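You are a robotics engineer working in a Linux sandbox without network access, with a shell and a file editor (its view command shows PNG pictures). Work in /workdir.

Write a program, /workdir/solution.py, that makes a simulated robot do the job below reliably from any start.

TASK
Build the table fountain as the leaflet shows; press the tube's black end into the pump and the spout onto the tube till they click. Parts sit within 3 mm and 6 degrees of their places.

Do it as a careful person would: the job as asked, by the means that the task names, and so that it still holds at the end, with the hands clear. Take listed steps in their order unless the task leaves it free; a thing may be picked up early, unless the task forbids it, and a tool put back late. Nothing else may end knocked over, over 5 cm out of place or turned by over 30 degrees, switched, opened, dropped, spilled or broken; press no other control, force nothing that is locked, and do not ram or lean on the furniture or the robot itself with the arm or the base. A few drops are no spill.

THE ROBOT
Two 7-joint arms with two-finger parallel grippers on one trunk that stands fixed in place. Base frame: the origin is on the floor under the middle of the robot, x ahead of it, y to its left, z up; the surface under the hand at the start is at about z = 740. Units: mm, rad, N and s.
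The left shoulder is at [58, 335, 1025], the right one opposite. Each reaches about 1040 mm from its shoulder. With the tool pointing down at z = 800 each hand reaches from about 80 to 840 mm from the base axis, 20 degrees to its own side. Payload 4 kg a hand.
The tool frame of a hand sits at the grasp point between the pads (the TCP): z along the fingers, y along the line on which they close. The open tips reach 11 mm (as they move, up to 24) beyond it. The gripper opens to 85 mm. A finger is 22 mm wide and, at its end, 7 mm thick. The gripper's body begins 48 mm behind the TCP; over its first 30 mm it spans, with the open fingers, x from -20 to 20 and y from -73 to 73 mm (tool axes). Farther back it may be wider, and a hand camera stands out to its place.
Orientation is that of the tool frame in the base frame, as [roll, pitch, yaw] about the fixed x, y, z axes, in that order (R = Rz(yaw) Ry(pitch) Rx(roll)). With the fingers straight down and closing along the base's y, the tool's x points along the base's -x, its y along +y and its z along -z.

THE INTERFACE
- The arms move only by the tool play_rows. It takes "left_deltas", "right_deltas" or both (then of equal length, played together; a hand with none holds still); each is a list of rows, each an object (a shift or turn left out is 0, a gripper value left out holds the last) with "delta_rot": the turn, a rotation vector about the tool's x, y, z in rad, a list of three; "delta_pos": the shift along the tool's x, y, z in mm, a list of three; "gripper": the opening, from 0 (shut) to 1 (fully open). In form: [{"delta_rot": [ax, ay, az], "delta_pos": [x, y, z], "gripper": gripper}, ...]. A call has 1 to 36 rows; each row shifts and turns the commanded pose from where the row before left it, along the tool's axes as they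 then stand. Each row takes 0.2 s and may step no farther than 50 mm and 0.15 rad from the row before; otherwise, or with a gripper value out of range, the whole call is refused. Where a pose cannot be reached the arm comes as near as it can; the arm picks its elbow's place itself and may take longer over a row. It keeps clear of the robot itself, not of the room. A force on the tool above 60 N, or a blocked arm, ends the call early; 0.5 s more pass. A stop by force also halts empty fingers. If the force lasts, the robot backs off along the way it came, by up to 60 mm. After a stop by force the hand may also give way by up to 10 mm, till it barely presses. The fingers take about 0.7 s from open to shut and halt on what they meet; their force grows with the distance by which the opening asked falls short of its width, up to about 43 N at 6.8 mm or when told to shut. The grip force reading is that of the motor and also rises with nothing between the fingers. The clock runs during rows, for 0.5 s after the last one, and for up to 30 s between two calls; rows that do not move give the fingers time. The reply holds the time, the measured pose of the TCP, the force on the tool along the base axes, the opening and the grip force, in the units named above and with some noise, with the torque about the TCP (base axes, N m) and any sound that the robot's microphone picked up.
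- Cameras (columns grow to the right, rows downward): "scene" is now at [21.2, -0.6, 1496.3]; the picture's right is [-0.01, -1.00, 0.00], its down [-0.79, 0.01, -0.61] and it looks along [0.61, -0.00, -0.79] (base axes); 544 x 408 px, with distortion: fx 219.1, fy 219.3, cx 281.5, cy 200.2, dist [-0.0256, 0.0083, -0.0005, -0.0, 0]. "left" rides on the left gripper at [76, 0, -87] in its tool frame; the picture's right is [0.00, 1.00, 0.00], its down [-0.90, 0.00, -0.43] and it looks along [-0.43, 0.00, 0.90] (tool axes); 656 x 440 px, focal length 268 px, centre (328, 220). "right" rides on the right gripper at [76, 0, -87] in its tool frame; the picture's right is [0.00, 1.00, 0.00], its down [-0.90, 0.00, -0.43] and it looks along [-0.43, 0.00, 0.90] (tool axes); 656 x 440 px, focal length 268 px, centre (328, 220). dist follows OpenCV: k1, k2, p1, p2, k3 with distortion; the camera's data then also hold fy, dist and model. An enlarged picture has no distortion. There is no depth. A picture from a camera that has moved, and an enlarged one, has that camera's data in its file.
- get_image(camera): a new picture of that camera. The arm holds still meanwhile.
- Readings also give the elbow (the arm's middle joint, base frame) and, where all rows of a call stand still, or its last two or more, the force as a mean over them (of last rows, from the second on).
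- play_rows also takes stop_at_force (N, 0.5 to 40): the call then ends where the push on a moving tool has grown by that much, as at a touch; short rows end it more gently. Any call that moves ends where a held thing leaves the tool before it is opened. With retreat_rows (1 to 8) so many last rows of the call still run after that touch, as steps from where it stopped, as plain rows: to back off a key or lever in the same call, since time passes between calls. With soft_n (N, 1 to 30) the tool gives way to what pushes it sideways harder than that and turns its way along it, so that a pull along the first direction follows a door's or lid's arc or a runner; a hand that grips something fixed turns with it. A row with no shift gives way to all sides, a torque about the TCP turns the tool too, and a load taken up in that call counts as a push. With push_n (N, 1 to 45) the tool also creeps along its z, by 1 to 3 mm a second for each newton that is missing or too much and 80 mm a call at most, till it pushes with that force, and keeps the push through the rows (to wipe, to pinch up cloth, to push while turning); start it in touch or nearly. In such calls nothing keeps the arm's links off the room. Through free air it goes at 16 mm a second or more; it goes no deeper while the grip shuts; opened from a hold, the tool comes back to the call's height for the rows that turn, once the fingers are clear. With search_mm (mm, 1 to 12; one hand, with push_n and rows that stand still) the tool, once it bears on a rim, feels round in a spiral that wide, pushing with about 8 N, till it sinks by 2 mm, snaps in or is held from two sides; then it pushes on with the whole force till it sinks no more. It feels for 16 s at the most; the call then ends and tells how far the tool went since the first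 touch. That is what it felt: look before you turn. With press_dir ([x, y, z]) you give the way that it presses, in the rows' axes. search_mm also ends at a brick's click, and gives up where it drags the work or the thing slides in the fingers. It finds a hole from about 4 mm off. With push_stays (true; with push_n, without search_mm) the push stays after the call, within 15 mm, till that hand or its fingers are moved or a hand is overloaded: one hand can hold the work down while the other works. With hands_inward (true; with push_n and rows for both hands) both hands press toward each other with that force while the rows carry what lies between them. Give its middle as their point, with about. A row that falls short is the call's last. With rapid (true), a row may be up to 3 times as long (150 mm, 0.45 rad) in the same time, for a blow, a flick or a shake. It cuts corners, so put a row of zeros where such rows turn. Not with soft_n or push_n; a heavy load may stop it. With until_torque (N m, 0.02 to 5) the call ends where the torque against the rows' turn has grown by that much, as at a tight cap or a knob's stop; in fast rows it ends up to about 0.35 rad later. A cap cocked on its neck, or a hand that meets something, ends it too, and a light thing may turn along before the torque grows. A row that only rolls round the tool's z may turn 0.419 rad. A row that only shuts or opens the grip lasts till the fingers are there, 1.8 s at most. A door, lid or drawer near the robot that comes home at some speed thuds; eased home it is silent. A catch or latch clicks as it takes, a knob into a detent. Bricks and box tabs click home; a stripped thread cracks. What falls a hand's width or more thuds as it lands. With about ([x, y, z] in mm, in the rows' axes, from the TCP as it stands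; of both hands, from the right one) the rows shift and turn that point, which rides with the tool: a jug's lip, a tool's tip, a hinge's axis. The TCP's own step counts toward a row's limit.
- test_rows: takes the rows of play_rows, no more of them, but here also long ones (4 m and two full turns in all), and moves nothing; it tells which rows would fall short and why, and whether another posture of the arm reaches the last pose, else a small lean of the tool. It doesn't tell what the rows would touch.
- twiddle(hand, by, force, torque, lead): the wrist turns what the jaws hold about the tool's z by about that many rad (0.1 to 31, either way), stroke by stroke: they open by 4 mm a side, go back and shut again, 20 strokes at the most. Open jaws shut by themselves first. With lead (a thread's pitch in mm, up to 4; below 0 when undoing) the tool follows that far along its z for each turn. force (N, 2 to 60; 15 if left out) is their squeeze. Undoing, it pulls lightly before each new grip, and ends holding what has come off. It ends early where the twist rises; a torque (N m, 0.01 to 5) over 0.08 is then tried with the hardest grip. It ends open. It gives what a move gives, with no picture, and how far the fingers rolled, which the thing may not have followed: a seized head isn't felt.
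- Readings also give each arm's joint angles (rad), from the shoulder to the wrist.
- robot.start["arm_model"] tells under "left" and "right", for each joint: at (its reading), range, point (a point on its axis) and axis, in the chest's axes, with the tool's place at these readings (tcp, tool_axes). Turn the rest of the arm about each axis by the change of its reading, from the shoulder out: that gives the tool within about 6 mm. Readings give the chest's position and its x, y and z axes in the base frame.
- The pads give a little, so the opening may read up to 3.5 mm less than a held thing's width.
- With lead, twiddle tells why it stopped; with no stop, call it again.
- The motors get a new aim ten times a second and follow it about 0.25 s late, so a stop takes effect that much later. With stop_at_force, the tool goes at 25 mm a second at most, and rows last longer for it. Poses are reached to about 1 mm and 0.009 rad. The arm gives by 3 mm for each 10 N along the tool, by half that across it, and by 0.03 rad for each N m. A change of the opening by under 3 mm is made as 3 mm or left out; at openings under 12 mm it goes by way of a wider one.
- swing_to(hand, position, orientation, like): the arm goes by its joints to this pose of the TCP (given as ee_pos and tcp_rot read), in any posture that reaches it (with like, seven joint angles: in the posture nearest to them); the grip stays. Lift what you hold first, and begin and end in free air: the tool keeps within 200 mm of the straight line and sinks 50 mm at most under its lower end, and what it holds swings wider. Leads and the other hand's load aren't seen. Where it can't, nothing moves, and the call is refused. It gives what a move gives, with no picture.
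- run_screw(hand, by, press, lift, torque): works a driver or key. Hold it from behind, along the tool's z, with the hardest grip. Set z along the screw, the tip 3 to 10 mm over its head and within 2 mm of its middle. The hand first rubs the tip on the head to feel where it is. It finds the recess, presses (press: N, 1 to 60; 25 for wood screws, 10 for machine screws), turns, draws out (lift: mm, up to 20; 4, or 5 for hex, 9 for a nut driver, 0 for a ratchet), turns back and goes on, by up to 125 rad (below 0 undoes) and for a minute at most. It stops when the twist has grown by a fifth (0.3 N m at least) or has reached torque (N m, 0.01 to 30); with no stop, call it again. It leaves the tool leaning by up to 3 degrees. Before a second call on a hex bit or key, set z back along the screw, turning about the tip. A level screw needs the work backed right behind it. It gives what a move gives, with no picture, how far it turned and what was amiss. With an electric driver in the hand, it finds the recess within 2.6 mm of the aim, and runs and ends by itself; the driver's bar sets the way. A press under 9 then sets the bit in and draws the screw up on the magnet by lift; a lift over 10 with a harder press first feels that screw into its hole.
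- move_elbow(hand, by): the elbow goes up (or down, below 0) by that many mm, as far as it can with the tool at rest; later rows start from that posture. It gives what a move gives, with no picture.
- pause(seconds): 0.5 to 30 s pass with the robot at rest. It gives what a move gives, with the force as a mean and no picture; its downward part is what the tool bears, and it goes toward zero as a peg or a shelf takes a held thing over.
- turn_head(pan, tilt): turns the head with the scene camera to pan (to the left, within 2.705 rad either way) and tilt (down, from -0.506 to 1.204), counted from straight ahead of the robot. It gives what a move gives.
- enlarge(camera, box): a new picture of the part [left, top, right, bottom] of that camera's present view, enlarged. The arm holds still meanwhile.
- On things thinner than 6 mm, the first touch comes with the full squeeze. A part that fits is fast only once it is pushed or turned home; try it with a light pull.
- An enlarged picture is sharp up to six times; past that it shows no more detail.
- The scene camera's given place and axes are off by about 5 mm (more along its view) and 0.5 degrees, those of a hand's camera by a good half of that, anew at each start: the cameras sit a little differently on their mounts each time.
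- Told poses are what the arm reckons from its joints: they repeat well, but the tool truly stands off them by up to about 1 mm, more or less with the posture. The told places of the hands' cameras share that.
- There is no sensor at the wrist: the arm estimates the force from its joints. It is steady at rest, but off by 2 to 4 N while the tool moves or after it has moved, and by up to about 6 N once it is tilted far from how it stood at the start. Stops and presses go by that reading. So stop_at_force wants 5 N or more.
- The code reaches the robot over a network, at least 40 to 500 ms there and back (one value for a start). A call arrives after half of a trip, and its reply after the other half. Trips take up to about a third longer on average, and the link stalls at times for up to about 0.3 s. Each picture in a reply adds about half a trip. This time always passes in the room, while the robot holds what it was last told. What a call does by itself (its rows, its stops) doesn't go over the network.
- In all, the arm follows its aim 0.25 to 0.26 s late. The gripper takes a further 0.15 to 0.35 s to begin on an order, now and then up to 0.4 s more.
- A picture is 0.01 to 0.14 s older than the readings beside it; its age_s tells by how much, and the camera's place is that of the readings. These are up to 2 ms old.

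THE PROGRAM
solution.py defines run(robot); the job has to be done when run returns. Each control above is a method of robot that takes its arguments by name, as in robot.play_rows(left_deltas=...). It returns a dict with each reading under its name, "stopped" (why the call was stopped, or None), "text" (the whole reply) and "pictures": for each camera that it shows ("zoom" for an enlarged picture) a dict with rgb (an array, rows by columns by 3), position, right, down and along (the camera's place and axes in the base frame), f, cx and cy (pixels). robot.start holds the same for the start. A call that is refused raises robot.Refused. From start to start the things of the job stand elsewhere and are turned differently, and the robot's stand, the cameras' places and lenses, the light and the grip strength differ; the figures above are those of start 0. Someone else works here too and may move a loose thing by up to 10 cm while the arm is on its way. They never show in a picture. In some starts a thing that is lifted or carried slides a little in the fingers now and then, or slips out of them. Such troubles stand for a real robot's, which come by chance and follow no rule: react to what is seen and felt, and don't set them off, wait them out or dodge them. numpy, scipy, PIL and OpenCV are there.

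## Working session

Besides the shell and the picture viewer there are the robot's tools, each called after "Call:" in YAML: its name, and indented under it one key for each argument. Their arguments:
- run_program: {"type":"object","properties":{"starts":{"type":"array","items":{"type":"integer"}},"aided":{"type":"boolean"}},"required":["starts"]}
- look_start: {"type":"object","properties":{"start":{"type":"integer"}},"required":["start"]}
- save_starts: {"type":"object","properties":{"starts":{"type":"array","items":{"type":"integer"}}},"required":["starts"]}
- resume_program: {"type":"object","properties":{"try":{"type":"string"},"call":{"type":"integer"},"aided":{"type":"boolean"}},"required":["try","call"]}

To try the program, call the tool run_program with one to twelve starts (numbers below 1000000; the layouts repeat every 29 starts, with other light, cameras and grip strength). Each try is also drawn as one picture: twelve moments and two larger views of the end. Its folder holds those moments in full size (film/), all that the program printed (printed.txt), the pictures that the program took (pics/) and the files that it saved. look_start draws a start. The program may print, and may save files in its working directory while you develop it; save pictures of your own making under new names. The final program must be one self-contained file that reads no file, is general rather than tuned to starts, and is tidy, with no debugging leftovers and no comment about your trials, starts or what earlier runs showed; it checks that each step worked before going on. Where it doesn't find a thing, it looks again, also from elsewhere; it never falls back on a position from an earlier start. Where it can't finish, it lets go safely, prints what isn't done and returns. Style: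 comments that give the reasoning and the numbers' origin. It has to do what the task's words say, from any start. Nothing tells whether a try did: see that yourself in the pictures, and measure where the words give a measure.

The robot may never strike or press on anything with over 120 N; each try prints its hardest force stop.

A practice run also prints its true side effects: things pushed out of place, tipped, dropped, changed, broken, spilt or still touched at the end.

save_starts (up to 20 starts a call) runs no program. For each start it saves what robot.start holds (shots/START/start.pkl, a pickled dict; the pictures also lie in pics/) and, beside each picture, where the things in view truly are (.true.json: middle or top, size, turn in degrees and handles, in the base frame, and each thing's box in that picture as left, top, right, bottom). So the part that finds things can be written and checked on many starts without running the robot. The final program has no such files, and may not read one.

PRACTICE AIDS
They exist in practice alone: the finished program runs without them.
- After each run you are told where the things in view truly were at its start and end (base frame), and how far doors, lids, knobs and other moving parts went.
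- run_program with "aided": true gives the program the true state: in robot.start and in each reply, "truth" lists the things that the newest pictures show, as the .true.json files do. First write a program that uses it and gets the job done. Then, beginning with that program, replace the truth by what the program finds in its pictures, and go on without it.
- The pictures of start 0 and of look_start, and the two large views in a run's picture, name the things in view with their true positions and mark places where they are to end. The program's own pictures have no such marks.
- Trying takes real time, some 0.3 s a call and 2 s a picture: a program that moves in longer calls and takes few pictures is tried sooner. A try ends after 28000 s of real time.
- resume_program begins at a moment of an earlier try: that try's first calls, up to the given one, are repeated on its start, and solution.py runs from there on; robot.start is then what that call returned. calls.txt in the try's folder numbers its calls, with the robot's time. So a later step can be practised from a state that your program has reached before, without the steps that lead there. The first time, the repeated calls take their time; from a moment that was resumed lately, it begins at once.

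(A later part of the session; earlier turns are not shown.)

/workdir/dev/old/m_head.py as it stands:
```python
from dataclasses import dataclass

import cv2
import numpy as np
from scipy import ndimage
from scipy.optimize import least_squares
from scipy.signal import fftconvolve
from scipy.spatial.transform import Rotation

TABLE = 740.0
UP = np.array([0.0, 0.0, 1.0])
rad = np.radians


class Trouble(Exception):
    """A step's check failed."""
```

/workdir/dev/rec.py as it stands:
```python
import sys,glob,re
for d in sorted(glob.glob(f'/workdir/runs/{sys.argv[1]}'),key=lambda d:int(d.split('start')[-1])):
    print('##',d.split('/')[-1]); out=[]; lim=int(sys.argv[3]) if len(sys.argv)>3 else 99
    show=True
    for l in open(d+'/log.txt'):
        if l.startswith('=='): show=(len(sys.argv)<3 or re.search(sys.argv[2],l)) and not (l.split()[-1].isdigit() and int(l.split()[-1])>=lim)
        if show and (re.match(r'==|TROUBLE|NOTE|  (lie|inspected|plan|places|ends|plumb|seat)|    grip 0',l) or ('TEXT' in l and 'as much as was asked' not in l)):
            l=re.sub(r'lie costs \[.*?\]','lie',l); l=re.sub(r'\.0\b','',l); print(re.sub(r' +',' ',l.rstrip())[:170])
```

Call:
run_program:
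  starts: [0,2,6,14,16,19]
  aided: true

```text
start 0: the program ran to its end; ended at 284 s after 170 calls; force stops 0; side effects: none; picture: runs/018_start0/film.png
truly, at the start (base frame, mm): cordless fountain pump middle [470.0, 156.0, 761.0], turned 94.0 degrees; pump cover middle [652.0, 216.0, 774.0], turned -85.0 degrees; large fountain dish middle [511.0, -250.0, 753.0], turned -100.0 degrees; white glazed bead middle [493.0, 45.0, 752.0], turned -11.0 degrees; middle fountain dish middle [706.0, -195.0, 753.0], turned -85.0 degrees; brown glazed bead middle [907.0, 270.0, 752.0], turned -127.0 degrees; small fountain dish middle [748.0, 179.0, 753.0], turned -90.0 degrees; blue glazed bead middle [574.0, 413.0, 752.0], turned 9.0 degrees; brass riser tube middle [748.0, 299.0, 847.0], turned 112.0 degrees; bud spout middle [414.0, 20.0, 758.0], turned -133.0 degrees; tube block middle [748.0, 299.0, 757.0], turned -68.0 degrees; fountain basin middle [680.0, 20.0, 765.0], turned -90.0 degrees
truly, at the end (base frame, mm): cordless fountain pump middle [679.0, 20.0, 770.0], turned 90.0 degrees; pump cover middle [652.0, 216.0, 774.0], turned -85.0 degrees; large fountain dish middle [511.0, -250.0, 753.0], turned -100.0 degrees; white glazed bead middle [493.0, 45.0, 752.0], turned -11.0 degrees; middle fountain dish middle [706.0, -195.0, 753.0], turned -85.0 degrees; brown glazed bead middle [907.0, 270.0, 752.0], turned -127.0 degrees; small fountain dish middle [748.0, 179.0, 753.0], turned -90.0 degrees; blue glazed bead middle [574.0, 413.0, 752.0], turned 9.0 degrees; brass riser tube middle [679.0, 20.0, 880.0], turned -95.0 degrees; bud spout middle [414.0, 20.0, 758.0], turned -133.0 degrees; fountain basin middle [680.0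, 20.0, 765.0], turned -90.0 degrees; keyed mould end middle [580.0, -552.0, 779.0], turned -80.0 degrees; middle mould piece middle [620.0, -458.0, 779.0], turned 80.0 degrees; leaflet middle [949.0, 20.0, 873.0], turned -90.0 degrees; tube block middle [748.0, 299.0, 757.0], turned -68.0 degrees; slip funnel middle [575.0, -675.0, 769.0], turned -90.0 degrees
tube: it is not seen in the hand

start 2: the program ran to its end; ended at 240 s after 152 calls; force stops 0; side effects: none; picture: runs/018_start2/film.png
truly, at the start (base frame, mm): cordless fountain pump middle [454.0, 60.0, 761.0], turned -174.0 degrees; pump cover middle [621.0, 239.0, 774.0], turned 95.0 degrees; large fountain dish middle [563.0, -287.0, 753.0], turned 165.0 degrees; white glazed bead middle [891.0, 268.0, 752.0], turned -26.0 degrees; middle fountain dish middle [725.0, -224.0, 753.0], turned -92.0 degrees; brown glazed bead middle [555.0, 130.0, 752.0], turned 35.0 degrees; small fountain dish middle [636.0, 132.0, 753.0], turned -93.0 degrees; blue glazed bead middle [398.0, 166.0, 752.0], turned -3.0 degrees; brass riser tube middle [722.0, 276.0, 847.0], turned 89.0 degrees; bud spout middle [436.0, -26.0, 758.0], turned -79.0 degrees; fountain basin middle [630.0, -30.0, 765.0], turned -90.0 degrees
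truly, at the end (base frame, mm): cordless fountain pump middle [629.0, -29.0, 770.0], turned -171.0 degrees; pump cover middle [621.0, 239.0, 774.0], turned 95.0 degrees; large fountain dish middle [563.0, -287.0, 753.0], turned 165.0 degrees; white glazed bead middle [891.0, 268.0, 752.0], turned -26.0 degrees; middle fountain dish middle [725.0, -224.0, 753.0], turned -92.0 degrees; brown glazed bead middle [555.0, 130.0, 752.0], turned 35.0 degrees; small fountain dish middle [636.0, 132.0, 753.0], turned -93.0 degrees; blue glazed bead middle [398.0, 166.0, 752.0], turned -3.0 degrees; brass riser tube middle [629.0, -29.0, 880.0], turned 73.0 degrees; bud spout middle [436.0, -26.0, 758.0], turned -79.0 degrees; fountain basin middle [630.0, -30.0, 765.0], turned -90.0 degrees; middle mould piece middle [570.0, -508.0, 779.0], turned 80.0 degrees; keyed mould end middle [531.0, -601.0, 779.0], turned -80.0 degrees; leaflet middle [899.0, -30.0, 873.0], turned -90.0 degrees; tube block middle [720.0, 243.0, 757.0], turned -95.0 degrees; socketed mould end middle [650.0, -595.0, 779.0], turned -102.0 degrees
truly, parts that move: door lever turns from 0 (shut) to 40 (open) degrees: -0 at the start, -0 to -0 on the way, -0 at the end
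tube: it does not stand where it seemed to

start 6: the program ran to its end; ended at 183 s after 105 calls; force stops 0; side effects: none; picture: runs/018_start6/film.png
truly, at the start (base frame, mm): cordless fountain pump middle [528.0, 228.0, 761.0], turned -91.0 degrees; pump cover middle [461.0, 330.0, 774.0], turned 146.0 degrees; large fountain dish middle [486.0, -264.0, 753.0], turned 109.0 degrees; white glazed bead middle [562.0, 383.0, 752.0], turned 107.0 degrees; middle fountain dish middle [700.0, -231.0, 753.0], turned -103.0 degrees; brown glazed bead middle [748.0, 275.0, 752.0], turned 51.0 degrees; small fountain dish middle [732.0, 176.0, 753.0], turned -91.0 degrees; blue glazed bead middle [483.0, 136.0, 752.0], turned 18.0 degrees; brass riser tube middle [612.0, 286.0, 847.0], turned 128.0 degrees; bud spout middle [432.0, -5.0, 758.0], turned 177.0 degrees; tube block middle [612.0, 286.0, 757.0], turned -52.0 degrees; fountain basin middle [630.0, -30.0, 765.0], turned -90.0 degrees
truly, at the end (base frame, mm): cordless fountain pump middle [631.0, -29.0, 770.0], turned -113.0 degrees; pump cover middle [461.0, 330.0, 774.0], turned 146.0 degrees; large fountain dish middle [486.0, -264.0, 753.0], turned 109.0 degrees; white glazed bead middle [562.0, 383.0, 752.0], turned 107.0 degrees; middle fountain dish middle [700.0, -231.0, 753.0], turned -103.0 degrees; brown glazed bead middle [748.0, 275.0, 752.0], turned 51.0 degrees; small fountain dish middle [732.0, 176.0, 753.0], turned -91.0 degrees; blue glazed bead middle [483.0, 136.0, 752.0], turned 18.0 degrees; brass riser tube middle [631.0, -29.0, 880.0], turned -156.0 degrees; bud spout middle [432.0, -5.0, 758.0], turned 177.0 degrees; fountain basin middle [630.0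, -30.0, 765.0], turned -90.0 degrees; middle mould piece middle [570.0, -508.0, 779.0], turned 80.0 degrees; leaflet middle [899.0, -30.0, 873.0], turned -90.0 degrees; keyed mould end middle [531.0, -601.0, 779.0], turned -80.0 degrees; tube block middle [612.0, 285.0, 757.0], turned -52.0 degrees; socketed mould end middle [650.0, -595.0, 779.0], turned -102.0 degrees

start 14: the program ran to its end; ended at 206 s after 131 calls; force stops 0; side effects: none; picture: runs/018_start14/film.png
truly, at the start (base frame, mm): cordless fountain pump middle [485.0, -155.0, 761.0], turned 98.0 degrees; pump cover middle [755.0, 325.0, 774.0], turned -153.0 degrees; large fountain dish middle [594.0, -338.0, 753.0], turned -176.0 degrees; white glazed bead middle [485.0, 151.0, 752.0], turned -10.0 degrees; middle fountain dish middle [750.0, -235.0, 753.0], turned -82.0 degrees; brown glazed bead middle [540.0, 298.0, 752.0], turned -128.0 degrees; small fountain dish middle [745.0, 161.0, 753.0], turned -117.0 degrees; blue glazed bead middle [524.0, 203.0, 752.0], turned 86.0 degrees; brass riser tube middle [640.0, 218.0, 847.0], turned 76.0 degrees; bud spout middle [501.0, -40.0, 758.0], turned -129.0 degrees; tube block middle [640.0, 218.0, 757.0], turned -104.0 degrees; fountain basin middle [680.0, -30.0, 765.0], turned -90.0 degrees
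truly, at the end (base frame, mm): cordless fountain pump middle [679.0, -30.0, 770.0], turned 102.0 degrees; pump cover middle [755.0, 325.0, 774.0], turned -153.0 degrees; large fountain dish middle [594.0, -338.0, 753.0], turned -176.0 degrees; white glazed bead middle [485.0, 151.0, 752.0], turned -10.0 degrees; middle fountain dish middle [750.0, -235.0, 753.0], turned -82.0 degrees; brown glazed bead middle [540.0, 298.0, 752.0], turned -128.0 degrees; small fountain dish middle [745.0, 161.0, 753.0], turned -117.0 degrees; blue glazed bead middle [524.0, 203.0, 752.0], turned 86.0 degrees; brass riser tube middle [679.0, -30.0, 880.0], turned 72.0 degrees; bud spout middle [501.0, -40.0, 758.0], turned -129.0 degrees; fountain basin middle [680.0, -30.0, 765.0], turned -90.0 degrees; tube block middle [635.0, 212.0, 757.0], turned -104.0 degrees; keyed mould end middle [580.0, -602.0, 779.0], turned -80.0 degrees; middle mould piece middle [620.0, -508.0, 779.0], turned 80.0 degrees; leaflet middle [949.0, -30.0, 873.0], turned -90.0 degrees
truly, parts that move: door lever turns from 0 (shut) to 40 (open) degrees: -0 at the start, -0 to -0 on the way, -0 at the end

start 16: the program ran to its end; ended at 983 s after 524 calls; force stops 0; side effects: none; picture: runs/018_start16/film.png
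truly, at the start (base frame, mm): cordless fountain pump middle [380.0, 202.0, 761.0], turned -59.0 degrees; pump cover middle [589.0, 194.0, 774.0], turned 120.0 degrees; large fountain dish middle [595.0, -255.0, 753.0], turned -90.0 degrees; white glazed bead middle [601.0, 300.0, 752.0], turned 99.0 degrees; middle fountain dish middle [735.0, -205.0, 753.0], turned -90.0 degrees; brown glazed bead middle [546.0, 301.0, 752.0], turned 167.0 degrees; small fountain dish middle [708.0, 133.0, 753.0], turned -93.0 degrees; blue glazed bead middle [487.0, 223.0, 752.0], turned 89.0 degrees; brass riser tube middle [711.0, 251.0, 847.0], turned 77.0 degrees; bud spout middle [450.0, -172.0, 758.0], turned -60.0 degrees; tube block middle [711.0, 251.0, 757.0], turned -103.0 degrees; fountain basin middle [630.0, -30.0, 765.0], turned -90.0 degrees; middle mould piece middle [570.0, -508.0, 779.0], turned 80.0 degrees
truly, at the end (base frame, mm): cordless fountain pump middle [630.0, -30.0, 770.0], turned -90.0 degrees; pump cover middle [589.0, 194.0, 774.0], turned 120.0 degrees; large fountain dish middle [595.0, -255.0, 753.0], turned -90.0 degrees; white glazed bead middle [600.0, 300.0, 752.0], turned 99.0 degrees; middle fountain dish middle [735.0, -205.0, 753.0], turned -90.0 degrees; brown glazed bead middle [546.0, 301.0, 752.0], turned 167.0 degrees; small fountain dish middle [708.0, 133.0, 753.0], turned -93.0 degrees; blue glazed bead middle [487.0, 223.0, 752.0], turned 89.0 degrees; brass riser tube middle [453.0, 88.0, 745.0], turned 110.0 degrees; bud spout middle [450.0, -172.0, 758.0], turned -60.0 degrees; middle mould piece middle [570.0, -508.0, 779.0], turned 80.0 degrees; keyed mould end middle [530.0, -602.0, 779.0], turned -80.0 degrees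; socketed mould end middle [650.0, -595.0, 779.0], turned -102.0 degrees; slip funnel middle [525.0, -725.0, 769.0], turned -90.0 degrees
tube: it was not found
tube: it was not found
tube: it was not found
tube: it was not found
tube: it was not found
tube: it was not found
tube: it was not found

start 19: the program ran to its end; ended at 268 s after 128 calls; force stops 0; side effects: none; picture: runs/018_start19/film.png
truly, at the start (base frame, mm): cordless fountain pump middle [872.0, 196.0, 761.0], turned 7.0 degrees; pump cover middle [659.0, 356.0, 774.0], turned -106.0 degrees; large fountain dish middle [454.0, -256.0, 753.0], turned -166.0 degrees; white glazed bead middle [396.0, 148.0, 752.0], turned -21.0 degrees; middle fountain dish middle [638.0, -310.0, 753.0], turned 84.0 degrees; brown glazed bead middle [535.0, 271.0, 752.0], turned -64.0 degrees; small fountain dish middle [620.0, 162.0, 753.0], turned -171.0 degrees; blue glazed bead middle [394.0, -47.0, 752.0], turned -158.0 degrees; brass riser tube middle [679.0, 254.0, 847.0], turned 91.0 degrees; bud spout middle [457.0, -132.0, 758.0], turned -7.0 degrees; fountain basin middle [630.0, -30.0, 765.0], turned -90.0 degrees; tube block middle [679.0, 254.0, 757.0], turned -89.0 degrees; leaflet middle [881.0, -111.0, 873.0], turned -90.0 degrees; middle mould piece middle [570.0, -508.0, 779.0], turned 80.0 degrees
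truly, at the end (base frame, mm): cordless fountain pump middle [631.0, -30.0, 770.0], turned -25.0 degrees; pump cover middle [659.0, 356.0, 774.0], turned -106.0 degrees; large fountain dish middle [454.0, -256.0, 753.0], turned -166.0 degrees; white glazed bead middle [396.0, 148.0, 752.0], turned -21.0 degrees; middle fountain dish middle [638.0, -310.0, 753.0], turned 84.0 degrees; brown glazed bead middle [533.0, 271.0, 752.0], turned -64.0 degrees; small fountain dish middle [620.0, 162.0, 753.0], turned -171.0 degrees; blue glazed bead middle [394.0, -47.0, 752.0], turned -158.0 degrees; brass riser tube middle [631.0, -30.0, 880.0], turned -67.0 degrees; bud spout middle [457.0, -132.0, 758.0], turned -7.0 degrees; fountain basin middle [630.0, -30.0, 765.0], turned -90.0 degrees; middle mould piece middle [570.0, -508.0, 779.0], turned 80.0 degrees; keyed mould end middle [530.0, -602.0, 779.0], turned -80.0 degrees; leaflet middle [881.0, -111.0, 873.0], turned -90.0 degrees; tube block middle [678.0, 254.0, 757.0], turned -89.0 degrees; socketed mould end middle [650.0, -595.0, 779.0], turned -102.0 degrees
```

```bash
cd /workdir && ls && ls dev && wc -l dev/m_*.py && python3 dev/rec.py '018_start16' '== tube' 3 | head -120
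```

```text
dev
pics
runs
shots
solution.py
start0
base.py
build.py
data.py
e1.py
e2.py
e3.py
e4.py
e5.py
ed.py
fake.py
kin.py
m_arm.py
m_dbg.py
m_fine.py
m_head.py
m_job.py
m_kin.py
m_parts.py
m_tip.py
m_view.py
mont.py
old
press.py
rec.py
seen.py
sum.py
truths.py
util.py
  162 dev/m_arm.py
   37 dev/m_dbg.py
   94 dev/m_fine.py
   20 dev/m_head.py
  596 dev/m_job.py
  115 dev/m_kin.py
   82 dev/m_parts.py
   63 dev/m_tip.py
  193 dev/m_view.py
 1362 total
## 018_start16
== tube 0
 places [[637, 320], [683, 125], [542, -711]] TRUE [621, 311] z [738, 789] tilt 101
 lie 3 share 0.59 lean 88 az 326 off 10.1 mid [633.07 306.41 758.35]
 inspected [637.18 320.18 740. ] TRUE [621, 311] z [738, 789] tilt 101
 ends [np.float64(2.875), np.float64(1.75)]
 plan left az -34 tilt 0 end [489. 100. 765.] [19. 0.] slack 24 clear 21 cost 22.5
 grip 0 9.3 34 F [0.6 1.3 0.1]
NOTE shifted
== tube 1
 places [[453, 90], [683, 120], [545, -712]] TRUE [453, 88] z [739, 751] tilt 90
 lie 2 share 0.73 lean 91 az 199 off -13.7 mid [457.62 89.33 733.54]
 inspected [453.23 89.58 740. ] TRUE [453, 88] z [739, 751] tilt 90
 lie 2 share 0.06 lean 42 az 438 off 75.3 mid [596.94 13.8 894.07]
 inspected [682.74 120.45 740. ] TRUE [453, 88] z [739, 751] tilt 90
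 lie 2 share 0.20 lean -11 az 12 off -87.6 mid [ 535.9 -721.52 752.4 ]
 inspected [ 544.93 -711.51 740. ] TRUE [453, 88] z [739, 751] tilt 90
 places [] TRUE [453, 88] z [739, 751] tilt 90
 places [] TRUE [453, 88] z [739, 751] tilt 90
 places [] TRUE [453, 88] z [739, 751] tilt 90
 places [[515, 111]] TRUE [453, 88] z [739, 751] tilt 90
 lie 3 share 0.55 lean 51 az 28 off -124.5 mid [478.26 85.47 683.35]
 inspected [515.38 110.58 740. ] TRUE [453, 88] z [739, 751] tilt 90
 places [[735, 112]] TRUE [453, 88] z [739, 751] tilt 90
 inspected [734.79 111.79 740. ] TRUE [453, 88] z [739, 751] tilt 90
 places [] TRUE [453, 88] z [739, 751] tilt 90
TROUBLE it was not found TRUE [453, 88] z [739, 751] tilt 90
== tube 2
 places [[453, 90], [683, 124], [542, -711]] TRUE [453, 88] z [739, 751] tilt 90
 lie 3 share 0.65 lean 126 az 208 off -114.7 mid [475.38 83.74 689.14]
 inspected [453.45 89.66 740. ] TRUE [453, 88] z [739, 751] tilt 90
 inspected [682.81 123.92 740. ] TRUE [453, 88] z [739, 751] tilt 90
 lie 2 share 0.24 lean -7 az 60 off -101.1 mid [ 533.03 -717.54 739.7 ]
 inspected [ 542.46 -711.47 740. ] TRUE [453, 88] z [739, 751] tilt 90
 places [] TRUE [453, 88] z [739, 751] tilt 90
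 places [] TRUE [453, 88] z [739, 751] tilt 90
 places [] TRUE [453, 88] z [739, 751] tilt 90
 places [[515, 110]] TRUE [453, 88] z [739, 751] tilt 90
 lie 3 share 0.60 lean 124 az 208 off -108 mid [473.06 83.8 692.85]
 inspected [514.62 109.74 740. ] TRUE [453, 88] z [739, 751] tilt 90
 places [[732, 107]] TRUE [453, 88] z [739, 751] tilt 90
 inspected [731.89 107.1 740. ] TRUE [453, 88] z [739, 751] tilt 90
 places [] TRUE [453, 88] z [739, 751] tilt 90
TROUBLE it was not found TRUE [453, 88] z [739, 751] tilt 90
```

```bash
cd /workdir && cat dev/m_head.py dev/m_dbg.py dev/m_kin.py dev/m_parts.py
```

```text
from contextlib import suppress
from dataclasses import dataclass
from functools import cached_property
from itertools import islice, product

import cv2
import numpy as np
from scipy import ndimage
from scipy.optimize import least_squares
from scipy.signal import fftconvolve
from scipy.spatial import cKDTree
from scipy.spatial.transform import Rotation

TABLE = 740.0
UP = np.array([0.0, 0.0, 1.0])
rad = np.radians


class Trouble(Exception):
    """A step's check failed."""


import pickle as _pickle
_LOG = open('log.txt', 'w')
np.set_printoptions(precision=2, suppress=True, linewidth=200)
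_KEY={'pump':'cordless fountain pump','tube':'brass riser tube','block':'tube block','cover':'pump cover','large dish':'large fountain dish','middle dish':'middle fountain dish','small dish':'small fountain dish','white bead':'white glazed bead','brown bead':'brown glazed bead','blue bead':'blue glazed bead','spout':'bud spout','basin':'fountain basin','ring':'fountain basin'}
_TRUE, _N, _SEEN, _WIDE, _DATA = {}, [0], [], [], []
CHEAT = False
def log(*a):
    print(*a, file=_LOG, flush=True)
def note(r):
    extra = [l[:150] for l in r['text'].split('\n') if l and not l.startswith(('left_','right_','chest','head','clock','left joints','right joints'))]
    if extra: log('    TEXT', extra)
def keep(r, pic=None):
    _N[0] += 1
    for t in r.get('truth') or []:
        for k, v in _KEY.items():
            if t['name'] == v:
                old = _TRUE.get(k); _TRUE[k] = t
def true(name):
    t = _TRUE.get(name)
    return '' if t is None else f"TRUE {t['centre'][:2]} z {t['foot_top_z']} tilt {t['tilt']}"
def cheat(part, foot, reach, pic, score, share, seen):
    name = [k for k, p in PARTS.items() if p is part]
    name = name[0] if name else '?'
    z = foot[2] + part.marks[0][0]
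    log(f'  sight#{len(_SEEN)} {name} score {score:.2f} share {share:.2f}', seen.at_height(z), f'dz {seen.point[2]-z:.1f}', true(name))
    _SEEN.append(dict(name=name, foot=foot, reach=reach, true=_TRUE.get(name), found=seen.at_height(z), pic={**pic, 'rgb': cv2.imencode('.jpg', pic['rgb'], [1, 97])[1]}))
    t = _TRUE.get(name)
    if CHEAT and t and (np.linalg.norm(seen.at_height(z)[:2] - t['centre'][:2]) > 3.5 or score < 0.35 or share < 0.45) and np.linalg.norm(foot[:2] - t['centre'][:2]) < reach + 3:
        if np.linalg.norm(seen.at_height(z)[:2] - t['centre'][:2]) > 3.5:
            seen.point = np.r_[t['centre'][:2], z]; log('  CHEATED')
        return True
def dump():
    _pickle.dump(_SEEN, open('seen.pkl', 'wb')); _pickle.dump(_DATA, open('data.pkl', 'wb'))
def png(pics):
    return [dict(t, rgb=cv2.imencode('.png', t['rgb'])[1]) for t in pics]


def heading(az):
    return np.array([np.cos(az), np.sin(az), 0.0])


def circle(count):
    angles = np.arange(count) * 2 * np.pi / count
    return np.c_[np.cos(angles), np.sin(angles)]


def tool_axes(az, tilt):
    """Tool frame whose fingers lean by tilt from straight down toward az, with the camera on top."""
    z = np.sin(tilt) * heading(az) - np.cos(tilt) * UP
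    x = np.cos(tilt) * heading(az) + np.sin(tilt) * UP
    return np.column_stack([x, np.cross(z, x), z])


def pose(xy, z, az, tilt, back=0.0):
    """A pose is [x, y, z, az, tilt]; this one has its TCP `back` mm short of xy along az."""
    return np.array([xy[0] - back * np.cos(az), xy[1] - back * np.sin(az), z, az, tilt])


def at_height(at, z):
    return np.r_[at[:2], z, at[3:]]


def between(a, b, step=40.0, turn=0.12):
    """Evenly spaced poses from a (left out) to b. A held part stays upright as long as tilt stays."""
    n = int(np.ceil(max(np.linalg.norm(b[:3] - a[:3]) / step, np.linalg.norm(b[3:] - a[3:]) / turn, 1)))
    return [a + (b - a) * k / n for k in range(1, n + 1)]


def turn_between(R0, R1):
    return cv2.Rodrigues(R0.T @ R1)[0].ravel()


class Chain:
    """The arm's joints as robot.start tells them, in the base frame."""

    def __init__(self, start, hand):
        model = start["arm_model"][hand]
        A, origin = np.array(start["chest axes"], float).T, np.array(start["chest position"], float)
        self.at, self.range = np.array(model["at"]), np.array(model["range"])
        self.points = np.array(model["point"]) @ A.T + origin
        self.axes = np.array(model["axis"]) @ A.T
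        self.axes /= np.linalg.norm(self.axes, axis=1)[:, None]
        self.tcp = A @ np.array(model["tcp"]) + origin
        self.R = Rotation.from_matrix(A @ np.array(model["tool_axes"]).T).as_matrix()

    def forward(self, q):
        R, t = np.eye(3), np.zeros(3)
        points, axes = np.zeros((7, 3)), np.zeros((7, 3))
        for i in range(7):
            points[i], axes[i] = R @ self.points[i] + t, R @ self.axes[i]
            R = R @ cv2.Rodrigues(self.axes[i] * (q[i] - self.at[i]))[0]
            t = points[i] - R @ self.points[i]
        return R @ self.tcp + t, R @ self.R, points, axes

    def solve(self, q, target, rounds=8):
        """Least joint motion from q to the pose, which is how the arm itself follows rows."""
        goal = tool_axes(*target[3:])
        for _ in range(rounds):
            p, R, points, axes = self.forward(q)
            miss = np.r_[(target[:3] - p) / 300, R @ turn_between(R, goal)]
            if np.linalg.norm(miss) < 3e-3:
                return q
            J = np.vstack([np.cross(axes, p - points).T / 300, axes.T])
            dq = J.T @ np.linalg.solve(J @ J.T + 1e-3 * np.eye(6), miss)
            q = q + dq * min(1.0, 0.4 / np.abs(dq).max())
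        return None

    def margin(self, q):
        """Distance in rad to the nearest joint limit; a nearly straight elbow counts as a limit."""
        return min((q - self.range[:, 0]).min(), (self.range[:, 1] - q).min(), q[3] - 0.3)


def finger_reach(opening):
    """How far the tips stand beyond the TCP: 11 mm when open, 24 near shut (57 mm links)."""
    return 11 + 57 * (np.sqrt(1 - ((opening - 10) / 114) ** 2) - 0.753)


def hand_boxes(opening):
    """The hand in the tool frame. Rows: x from, |y| from, z from, x to, |y| to, z to, rounding."""
    tip, half = finger_reach(opening), opening / 2
    return np.array([[-11, half, tip - 15, 11, half + 8, tip, 0],               # fingertips
                     [-11, half, tip - 38, 11, half + 15, tip - 15, 0],
                     [-19, half, tip - 60, 19, half + 27, tip - 38, 0],         # links
                     [-20, 0, -88, 20, 52 + opening / 4, -48, 0],
                     [0, 0, -310, 0, 0, -115, 39],                              # body and wrist
                     [-57, 0, -118, -37, 16, -80, 0],                           # plug under the body
                     [61, 0, -114, 93, 16, -82, 0],                             # camera
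                     [37, 0, -165, 72, 45, -140, 0]])                           # housing on the wrist


def hand_depth(tilt, opening):
    """How far the lowest corner of the hand is under the TCP."""
    boxes = hand_boxes(opening)
    return np.max(boxes[:, 5] * np.cos(tilt) - (boxes[:, [0, 3]] * np.sin(tilt)).min(1) + boxes[:, 6])


def hand_clearance(points, at, opening):
    """Least distance from the hand at this pose to the points; below zero they are inside it."""
    local = (points - at[:3]) @ tool_axes(*at[3:])
    local[:, 1] = np.abs(local[:, 1])
    local = local[((local > [-90, 0, -380]) & (local < [125, 105, 55])).all(1), None]
    boxes = hand_boxes(opening)
    beyond = np.maximum(boxes[:, :3] - local, local - boxes[:, 3:6])
    return np.min(np.linalg.norm(np.maximum(beyond, 0), axis=2) - boxes[:, 6] + np.minimum(beyond.max(2), 0),
                  initial=30.0)


def rod_clearance(points, a, b, radius):
    share = np.clip((points - a) @ (b - a) / np.sum((b - a) ** 2), 0, 1)
    return np.min(np.linalg.norm(points - a - share[:, None] * (b - a), axis=1) - radius, initial=30.0)


@dataclass
class Lie:
    """How a thing rests: its foot, by how much its top leans toward az, and the level that it rests on."""
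    foot: np.ndarray
    az: float = 0.0
    lean: float = 0.0
    ground: float = TABLE

    @property
    def axis(self):
        return np.sin(self.lean) * heading(self.az) + np.cos(self.lean) * UP

    def reversed(self, height):
        return Lie(self.foot + height * self.axis, self.az + np.pi, np.pi - self.lean, self.ground)


@dataclass(frozen=True)
class Part:
    """A body of revolution. All lengths are measured on close-up pictures, heights from its foot."""
    colour: str
    discs: tuple            # (height, radius) along its outline
    marks: tuple = ()       # (height, radius) of sharp circles seen from above; the first is the best
    width: float = 0.0      # across the place where it is gripped
    low: float = 0.0        # the lowest corner of the fingertips stays this high
    seat: float = 0.0       # height of its foot above the basin's floor once built in
    tilts: tuple = ()       # leans of the hand, in degrees, that fit at the fountain; the best first
    rests: tuple = (0,)     # leans, in degrees, at which its outline lets it rest
    waist: tuple = ()       # (height, width) at which it is picked up when it has fallen over

    @property
    def height(self):
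        return self.discs[-1][0]

    @property
    def radius(self):
        return max(r for _, r in self.discs)

    @cached_property
    def shell(self):
        rings = [np.linspace(a, b, int(np.linalg.norm(np.subtract(b, a)) / 6) + 2)
                 for a, b in zip(self.discs, self.discs[1:])]
        return np.vstack([np.c_[r * circle(int(r) + 8), np.full(int(r) + 8, h)] for h, r in np.vstack(rings)])

    def skin(self, lie):
        """Points on its side, at most 6 mm apart."""
        return lie.foot + self.shell @ tool_axes(lie.az, np.pi - lie.lean).T


def dish(colour, radius, seat, tilts):
    return Part(colour, ((0, 14), (13, radius), (26, 14)), ((26, 6.0),), 28, 11, seat, tilts)


def bead(colour, seat, tilts):
    """Its outline does not tell whether it stands, so only its fallen leans are listed."""
    discs = (0, 12), (6, 15), (12, 16), (18, 15), (24, 12)
    return Part(colour, discs, ((24, 12.5), (24, 7.5)), 32, 3, seat, tilts, (58, 90), (12, 32))


# In the order of the leaflet's steps 2 to 11.
STEPS = {
    "pump": Part("black", ((0, 22), (29, 22), (30, 9), (42, 9)), ((42, 8.55), (42, 6.75)),
                 44, 13, 0, (30, 40, 15), (0, 90), (16, 44)),
    "tube": Part("brass", ((0, 5), (202, 5)), ((202, 2.9), (202, 3.8)), 10, 126, 30, (55,), (0, 78, 90, 102), (145, 10)),
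    "cover": Part("celadon", ((0, 36), (38, 37), (54, 16), (68, 15)), ((68, 6.0),),
                  31, 54, 0, (52, 60), (0, 92, 123), (26, 74)),
    "large dish": dish("green", 70, 68, (52, 60)),
    "white bead": bead("white", 94, (52,)),
    "middle dish": dish("celadon", 54, 118, (45, 55)),
    "brown bead": bead("red", 144, (45, 55)),
    "small dish": dish("lime", 39, 168, (40, 25, 55)),
    "blue bead": bead("blue", 194, (35, 20, 50)),
    "spout": Part("lime", ((0, 12), (10, 15.5), (22, 13), (37, 4)), ((37, 4.2), (37, 2.5)),
                  31, 4, 220, (35, 20, 50), (0, 87, 107), (12, 31)),
}
PARTS = dict(STEPS, block=Part("wood", ((0, 34), (34, 34))),
             basin=Part("blue", ((4, 85), (50, 118))),
             ring=Part("white", ((9, 26), (19, 26)), ((19, 27.5), (19, 24.4))))
BLACK_END = ((0, 5.0), (20, 5.0))
FLOOR = 9.0                 # the basin's floor above the table
IN_BLOCK = 6.0              # the tube's foot above the table while it stands in its block
```

```bash
cd /workdir && cat dev/m_view.py dev/m_fine.py
```

```text
def project(pic, points):
    """Pixels of base-frame points; points behind the camera land far outside the picture."""
    d = np.asarray(points, float) - pic["position"]
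    depth = np.maximum(d @ pic["along"], 1e-3)
    return np.stack([pic["cx"] + pic["f"] * (d @ pic["right"]) / depth,
                     pic["cy"] + pic["f"] * (d @ pic["down"]) / depth], -1)


def sample(image, pixels):
    pixels = pixels.astype(np.float32)
    return cv2.remap(image, pixels[..., 0], pixels[..., 1], cv2.INTER_LINEAR, borderValue=(np.nan,) * 3)


def log_colours(pic, blur):
    """Logarithms turn the unknown gain and colour cast into plain offsets."""
    return np.log(cv2.GaussianBlur(pic["rgb"].astype(np.float32), (0, 0), blur) + 4)


CELL = 2.0
CORNER = np.array([240.0, -740.0])
GROUND = np.stack(np.meshgrid(CORNER[0] + CELL * np.arange(440), CORNER[1] + CELL * np.arange(700),
                              [TABLE], indexing="ij"), -1)[:, :, 0]


class Overview:
    """Pictures from one viewpoint, laid flat on the table top and sorted by colour."""

    def __init__(self, pics):
        self.eye = np.array(pics[0]["position"], float)
        flat = np.full(GROUND.shape, np.nan, np.float32)
        for pic in pics:
            colours = log_colours(pic, 0.7)
            tile = sample(colours, project(pic, GROUND))
            shared = np.isfinite(tile[..., 0] + flat[..., 0])
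            if shared.sum() > 500:
                tile += np.median(flat[shared] - tile[shared], 0)
            flat = np.where(np.isnan(flat), tile, flat)
        self.seen = np.isfinite(flat[..., 0])
        flat = np.nan_to_num(flat)
        tone = np.dstack([flat[..., 0] - flat[..., 1], flat[..., 2] - flat[..., 1], flat.mean(2)])

        # Blue things aside, the table fills most of the near middle, so the median there is its colour.
        # A smooth fit then follows its shading, which spans a factor of two from front to back.
        x, y = (GROUND[..., 0] - 600) / 400, GROUND[..., 1] / 400
        tone -= np.median(tone[self.seen & (np.abs(x) < 0.65) & (np.abs(y) < 0.95) & (tone[..., 1] < tone[..., 0])], 0)
        terms = np.dstack([x ** 0, x, y, x * x, x * y, y * y])
        local = tone
        for limits in ((0.08, 0.15, 0.5), (0.06, 0.10, 0.3), (0.06, 0.10, 0.25)):
            fits = (self.seen & (np.abs(local) < limits).all(2))[::4, ::4]
            local = tone - terms @ np.linalg.lstsq(terms[::4, ::4][fits], tone[::4, ::4][fits], rcond=None)[0]

        # Limits lie halfway between the parts' colours: log(R/G), log(B/G), log(brightness), less the table's.
        red, blue, light = tone[..., 0], tone[..., 1], local[..., 2]
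        grey = (red > -0.31) & (local[..., 0] < -0.07) & (local[..., 1] > 0.03) & (blue < 0.4)
        self.masks = {
            "blue": (blue > 0.45) & (red < -0.15),
            "lime": (blue < -0.55) & (red < -0.13),
            "brass": (blue < -0.45) & (red > -0.13) & (red < 0.42),
            "red": red > 0.42,
            "green": (red < -0.54) & (np.abs(blue) < 0.4),
            "celadon": (red > -0.56) & (red < -0.31) & (np.abs(blue - 0.07) < 0.2) & (light > 0.1),
            "white": grey & (light > 0.25),
            "black": grey & (light < -0.15),
            "wood": (np.abs(red) < 0.12) & (blue > -0.55) & (local[..., 1] < -0.06) & (light > 0.17),
            "table": (np.abs(local[..., 0] - 0.02) < 0.09) & (np.abs(local[..., 1] + 0.03) < 0.13)
                     & (light > -0.9) & (light < 0.24),
        }
        self.masks = {name: mask & self.seen for name, mask in self.masks.items()}
        # For whole outlines, the shaded sides and the pump's grey socket count too. The tube shines or is
        # black in places, but there it stands out from the 34 mm around, as no shadow does.
        levels = np.clip(128 + 40 * light, 0, 255).astype(np.uint8)
        contrast = (levels - cv2.medianBlur(levels, 17).astype(float)) / 40
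        thin = self.seen & ((contrast > 0.25) | (contrast < -0.45))
        self.whole = dict(self.masks, black=grey & self.seen & (light < 0.45), white=grey & self.seen & (light > -0.1),
                          brass=ndimage.binary_closing(self.masks["brass"] | thin, np.ones((4, 4))),
                          celadon=self.seen & (red > -0.6) & (red < -0.27) & (np.abs(blue - 0.03) < 0.25))
        bare = ndimage.binary_opening(self.masks["table"], iterations=4)
        labels = ndimage.label(bare)[0]
        biggest = np.argwhere(labels == np.argmax(np.bincount(labels[bare], minlength=1)))
        hull = cv2.convexHull(biggest[:, ::-1].astype(np.int32))
        self.top = cv2.fillConvexPoly(np.zeros(bare.shape, np.uint8), hull, 1) > 0
        self.bright = self.seen & (light > 0.24)
        self.tone, self.local = tone, local  # DBG
        self.open = self.seen.copy()                    # not yet explained by a known thing

    def flatten(self, xy, height):
        """Where a point this high above the table appears on it, and by how much it is enlarged."""
        scale = (self.eye[2] - TABLE) / (self.eye[2] - TABLE - height)
        return self.eye[:2] + (xy - self.eye[:2]) * scale, scale

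    @staticmethod
    def at(mask, xy):
        i, j = np.moveaxis(np.round((xy - CORNER) / CELL).astype(int), -1, 0)
        inside = (i >= 0) & (i < mask.shape[0]) & (j >= 0) & (j < mask.shape[1])
        return mask[i * inside, j * inside] & inside

    def outline(self, part, xy):
        """24 points round the silhouette of the part if it stands at each of the places xy."""
        ways = circle(24)
        rims = []
        for height, radius in part.discs:
            centre, scale = self.flatten(xy, height)
            rims.append(centre[:, None] + radius * scale * ways)
        rims = np.array(rims)
        outermost = (rims * ways).sum(-1).argmax(0)
        return np.take_along_axis(rims, outermost[None, ..., None], 0)[0]

    def shadow(self, points):
        """Where the points appear on the table. Those nearly as high as the eye land far out, as they should."""
        return self.flatten(points[:, :2], np.minimum(points[:, 2:] - TABLE, 0.9 * (self.eye[2] - TABLE)))[0]

    def claim(self, skin):
        """Marks a known thing's silhouette, and 4 mm round it, as explained."""
        rim = (self.shadow(skin)[:, None] + 4 * circle(8)).reshape(-1, 2)
        corners = cv2.convexHull(np.round((rim - CORNER) / CELL)[:, ::-1].astype(np.int32))
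        self.open &= cv2.fillConvexPoly(np.zeros(self.open.shape, np.uint8), corners, 1) == 0

    def shows(self, mask, points):
        """The share of the points that appear within the mask."""
        return self.at(mask, self.shadow(points)).mean()

    def find(self, part, wrong=()):
        """The place where the part's colour best fills its silhouette and ends at its edge, or None."""
        mask, ways = self.masks[part.colour] & self.open, circle(24)
        places = GROUND[::2, ::2, :2][self.top[::2, ::2]]
        near = ndimage.uniform_filter(mask.astype(np.float32), int(part.radius)) > 0.15
        places = places[self.at(near, self.flatten(places, part.height / 2)[0])]
        for xy in wrong:
            places = places[np.linalg.norm(places - xy, axis=1) > 20]
        if part is PARTS["tube"]:
            # Too thin for an outline: brass from the block up to the tip, none beside or beyond it.
            inside, beyond = (np.stack([self.flatten(places, h)[0] for h in heights], 1)
                              for heights in (range(38, 208, 6), [16, 22, 28, 214, 220, 226] * 5))
            outside = np.hstack([inside + [0, 13], inside - [0, 13], beyond])
            foreign = 0.5 * (1 - self.at(self.masks["wood"], self.flatten(places, 30)[0][:, None] + 17 * ways).mean(1))
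        else:
            rim = self.outline(part, places)
            middle = rim.mean(1, keepdims=True)
            inside = np.hstack([rim - 3 * ways, middle + 0.65 * (rim - middle), middle + 0.3 * (rim - middle)[:, ::2]])
            outside = np.hstack([rim + 5 * ways, rim + 11 * ways])
            # A part has table round it; white all round means a picture on a leaflet.
            foreign = 0.4 * self.at(self.open & ~self.masks["table"], outside).mean(1) \
                + 0.5 * self.at(self.open & self.masks["white"], outside).mean(1)
        score = self.at(mask, inside).mean(1) / np.maximum(self.at(self.open, inside).mean(1), 0.7) \
            - self.at(mask, outside).mean(1) - foreign
        self.best = score.max(initial=0)  # DBG
        if score.max(initial=0) < 0.2:
            return None
        around = np.linalg.norm(places - places[score.argmax()], axis=1) < 20
        return places[around & (score > score.max() - 0.05)].mean(0)

    def patches(self, part):
        """The points of each unexplained patch that has the part's colour and is large enough."""
        labels = ndimage.label(ndimage.binary_opening(ndimage.binary_closing(self.whole[part.colour] & self.open)))[0]
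        cells = np.bincount(labels.ravel())
        plain = np.bincount(labels.ravel(), self.masks[part.colour].ravel())
        found = (cells * CELL ** 2 > 0.6 * part.radius * part.height) & (plain > 0.1 * cells)
        patches = [GROUND[labels == k][:, :2] for k in np.flatnonzero(found) if k]
        return [self.in_line(patch) for patch in patches] if part is PARTS["tube"] else patches

    def in_line(self, patch):
        """Rids the tube's patch of the edges of whatever it leans on."""
        brass = patch[self.at(self.masks["brass"], patch)].astype(np.float32)
        dx, dy, *point = cv2.fitLine(brass, cv2.DIST_L1, 0, 0.01, 0.01).ravel()
        return patch[np.abs((patch - point) @ [dy, -dx]) < 9]

    @cached_property
    def gap(self):
        """How far the bare table reaches all round each place."""
        return CELL * ndimage.distance_transform_edt(ndimage.binary_closing(self.masks["table"], iterations=3) & self.top)

    def free_spots(self, room):
        """Places with that much bare table all round; roomy ones in front of the robot first."""
        spots, gap = GROUND[::16, ::16].reshape(-1, 3), self.gap[::16, ::16].ravel()
        order = np.argsort(np.linalg.norm((spots[:, :2] - [560, 0]) * [1, 0.3], axis=1) - 3 * np.minimum(gap, room + 70))
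        return spots[order[gap[order] > room]]

    def clutter(self):
        """Points on whatever stands on the table and has not been claimed.

        A thing stands where the table is hidden, and is no taller than the line of sight over it."""
        other = self.seen & ~self.masks["table"] & (self.top | self.bright)
        other = ndimage.binary_closing(ndimage.binary_opening(other, iterations=2), iterations=4)
        other &= ~ndimage.binary_dilation(self.seen & ~self.open, iterations=6)
        other = ndimage.binary_opening(other, iterations=4)
        bare = ndimage.binary_erosion(self.seen, iterations=8) & ~ndimage.binary_fill_holes(other)
        heights = np.arange(0, 290, 8)
        solid = np.stack([other[::4, ::4]] + [~self.at(bare, self.flatten(GROUND[::4, ::4, :2], h)[0])
                                              for h in heights[1:]], -1).cumprod(-1) > 0
        i, j, k = np.nonzero(solid & ~ndimage.binary_erosion(solid, border_value=1))
        return GROUND[4 * i, 4 * j] + heights[k, None] * UP


def find_axis(pic, marks, foot, reach, near_half=False):
    """Score (0 to 1) and foot of the upright part whose circles best lie on edges, within reach of foot.

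    Only the direction of an edge counts, since gloss and shade can turn its contrast either way."""
    cell = 0.25
    count = int((reach + max(r for _, r in marks) + 3) / cell)
    ticks = cell * np.arange(-count, count + 1)
    grid = np.stack(np.meshgrid(ticks, ticks, [0.0], indexing="ij"), -1)[:, :, 0]
    away, angle = np.hypot(grid[..., 0], grid[..., 1]), np.arctan2(grid[..., 1], grid[..., 0])
    colours, score = log_colours(pic, 1.0), 0
    for height, radius in marks:
        flat = cv2.GaussianBlur(sample(colours, project(pic, foot + grid + height * UP)), (0, 0), 0.3 / cell)
        gx, gy = np.nan_to_num(np.gradient(flat, axis=(0, 1)))
        power = (gx * gx + gy * gy).sum(2)
        power += 4 * np.median(power) + 1e-9
        ring = np.exp(-0.5 * ((away - radius) / (0.15 + 0.01 * radius)) ** 2)
        if near_half:       # a convolution mirrors its kernel, so this is the half toward the camera
            ring *= grid @ (foot - pic["position"]) > 0
        for edges, pattern in ((gx * gx - gy * gy, np.cos(2 * angle)), (2 * gx * gy, np.sin(2 * angle))):
            score = score + fftconvolve(edges.sum(2) / power, ring * pattern / ring.sum(), "same") / len(marks)
    score[away > reach] = 0
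    best = np.unravel_index(score.argmax(), score.shape)
    return float(score[best]), foot + grid[best]


def fit_circle(pic, centre, radius):
    """Fits the edge near this level circle. Gives the share of it that was found, and its centre.

    The centre is moved along the line of sight until the radius is right."""
    ways, steps = np.c_[circle(72), np.zeros(72)], np.linspace(-0.9, 0.9, 37)
    colours = cv2.GaussianBlur(np.sqrt(pic["rgb"].astype(np.float32)), (0, 0), 1.0)
    fit = np.array([0.0, 0.0, radius])
    for _ in range(3):
        spokes = centre + np.r_[fit[:2], 0] + ways[:, None] * (fit[2] + steps)[:, None]
        slope = ndimage.gaussian_filter(np.nan_to_num(sample(colours, project(pic, spokes))), (0.5, 2, 0), (0, 1, 0))
        peak = np.linalg.norm(slope, axis=2).argmax(1)
        edge = (spokes[np.arange(72), peak] - centre)[(peak > 2) & (peak < 34), :2]

        def misses(guess):
            return np.r_[np.linalg.norm(edge - guess[:2], axis=1) - guess[2], 0.3 * (guess[2] - radius)]
        fit = least_squares(misses, fit, loss="cauchy", f_scale=0.12).x
    seen = centre + np.r_[fit[:2], 0]
    return np.sum(np.abs(misses(fit)[:-1]) < 0.25) / 72, pic["position"] + (seen - pic["position"]) * radius / fit[2]


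@dataclass
class Sighting:
    """The middle of a circle as seen from eye: sure across the line of sight, less so along it."""
    eye: np.ndarray
    point: np.ndarray

    def at_height(self, z):
        return self.eye + (self.point - self.eye) * (z - self.eye[2]) / (self.point[2] - self.eye[2])

    def misses(self, point, along_error):
        way = (self.point - self.eye) / np.linalg.norm(self.point - self.eye)
        off = point - self.point
        return np.r_[(off - (off @ way) * way) / 0.3, off @ way / along_error]


def fit_lie(part, views, near):
    """The lie whose silhouettes reach as far, in 24 directions, as the part's patch in each view.

    near is a point on the surface under the part. Gives None unless two thirds of the reaches fit."""
    ways, outlines = circle(24), []
    for view in views:
        expected = view.flatten(near[:2], near[2] - TABLE + part.radius)[0]
        patches = sorted(view.patches(part), key=lambda patch: np.linalg.norm(patch.mean(0) - expected))
        if patches:
            outlines.append((view, (patches[0] @ ways.T).max(0) + CELL / 2))
    if len(outlines) < 2:
        return None

    def misses(x, rest):
        # The last unknown is the fringe by which blur widens a bright patch and narrows a dark one.
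        skin = part.skin(Lie(x[:3], x[3], x[4]))
        reaches = np.concatenate([(view.shadow(skin) @ ways.T).max(0) - reach for view, reach in outlines])
        return np.r_[reaches + 1.5 * np.tanh(x[5]), skin[:, 2].min() - near[2], (x[4] - rest) / rad(1), x[5]]
    fits = []
    for az, rest in [(rad(az), rad(rest)) for az in range(0, 360, 45) for rest in part.rests if rest or not az]:
        start = np.r_[near + part.radius * UP - Lie(near, az, rest).axis * part.height / 2, az, rest, 0]
        fits.append(least_squares(misses, start, args=(rest,), loss="soft_l1", max_nfev=30,
                                  x_scale=[1, 1, 1, 0.05, 0.05, 1]))
    fit = min(fits, key=lambda fit: fit.cost)
    log('  lie costs', np.sort([f.cost for f in fits]).round()[::2], len(outlines), f'share {np.mean(np.abs(fit.fun) < 3):.2f} lean {np.degrees(fit.x[4]):.0f} az {np.degrees(fit.x[3]):.0f} off {fit.fun[-3]:.1f} mid', fit.x[:3] + Lie(near, *fit.x[3:5]).axis * part.height / 2)  # DBG
    # Dark spots beside the tube's black end can make it seem a little longer than it is.
    if np.mean(np.abs(fit.fun) < max(3, part.height / 25)) < 0.66 or not -12 < fit.fun[-3] < 30:
        return None
    if abs(fit.x[4]) < rad(30):
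        middle = fit.x[:3] + Lie(near, *fit.x[3:5]).axis * part.height / 2
        return Lie(np.r_[middle[:2], near[2]], ground=near[2])
    return Lie(fit.x[:3], fit.x[3], fit.x[4], near[2])
```

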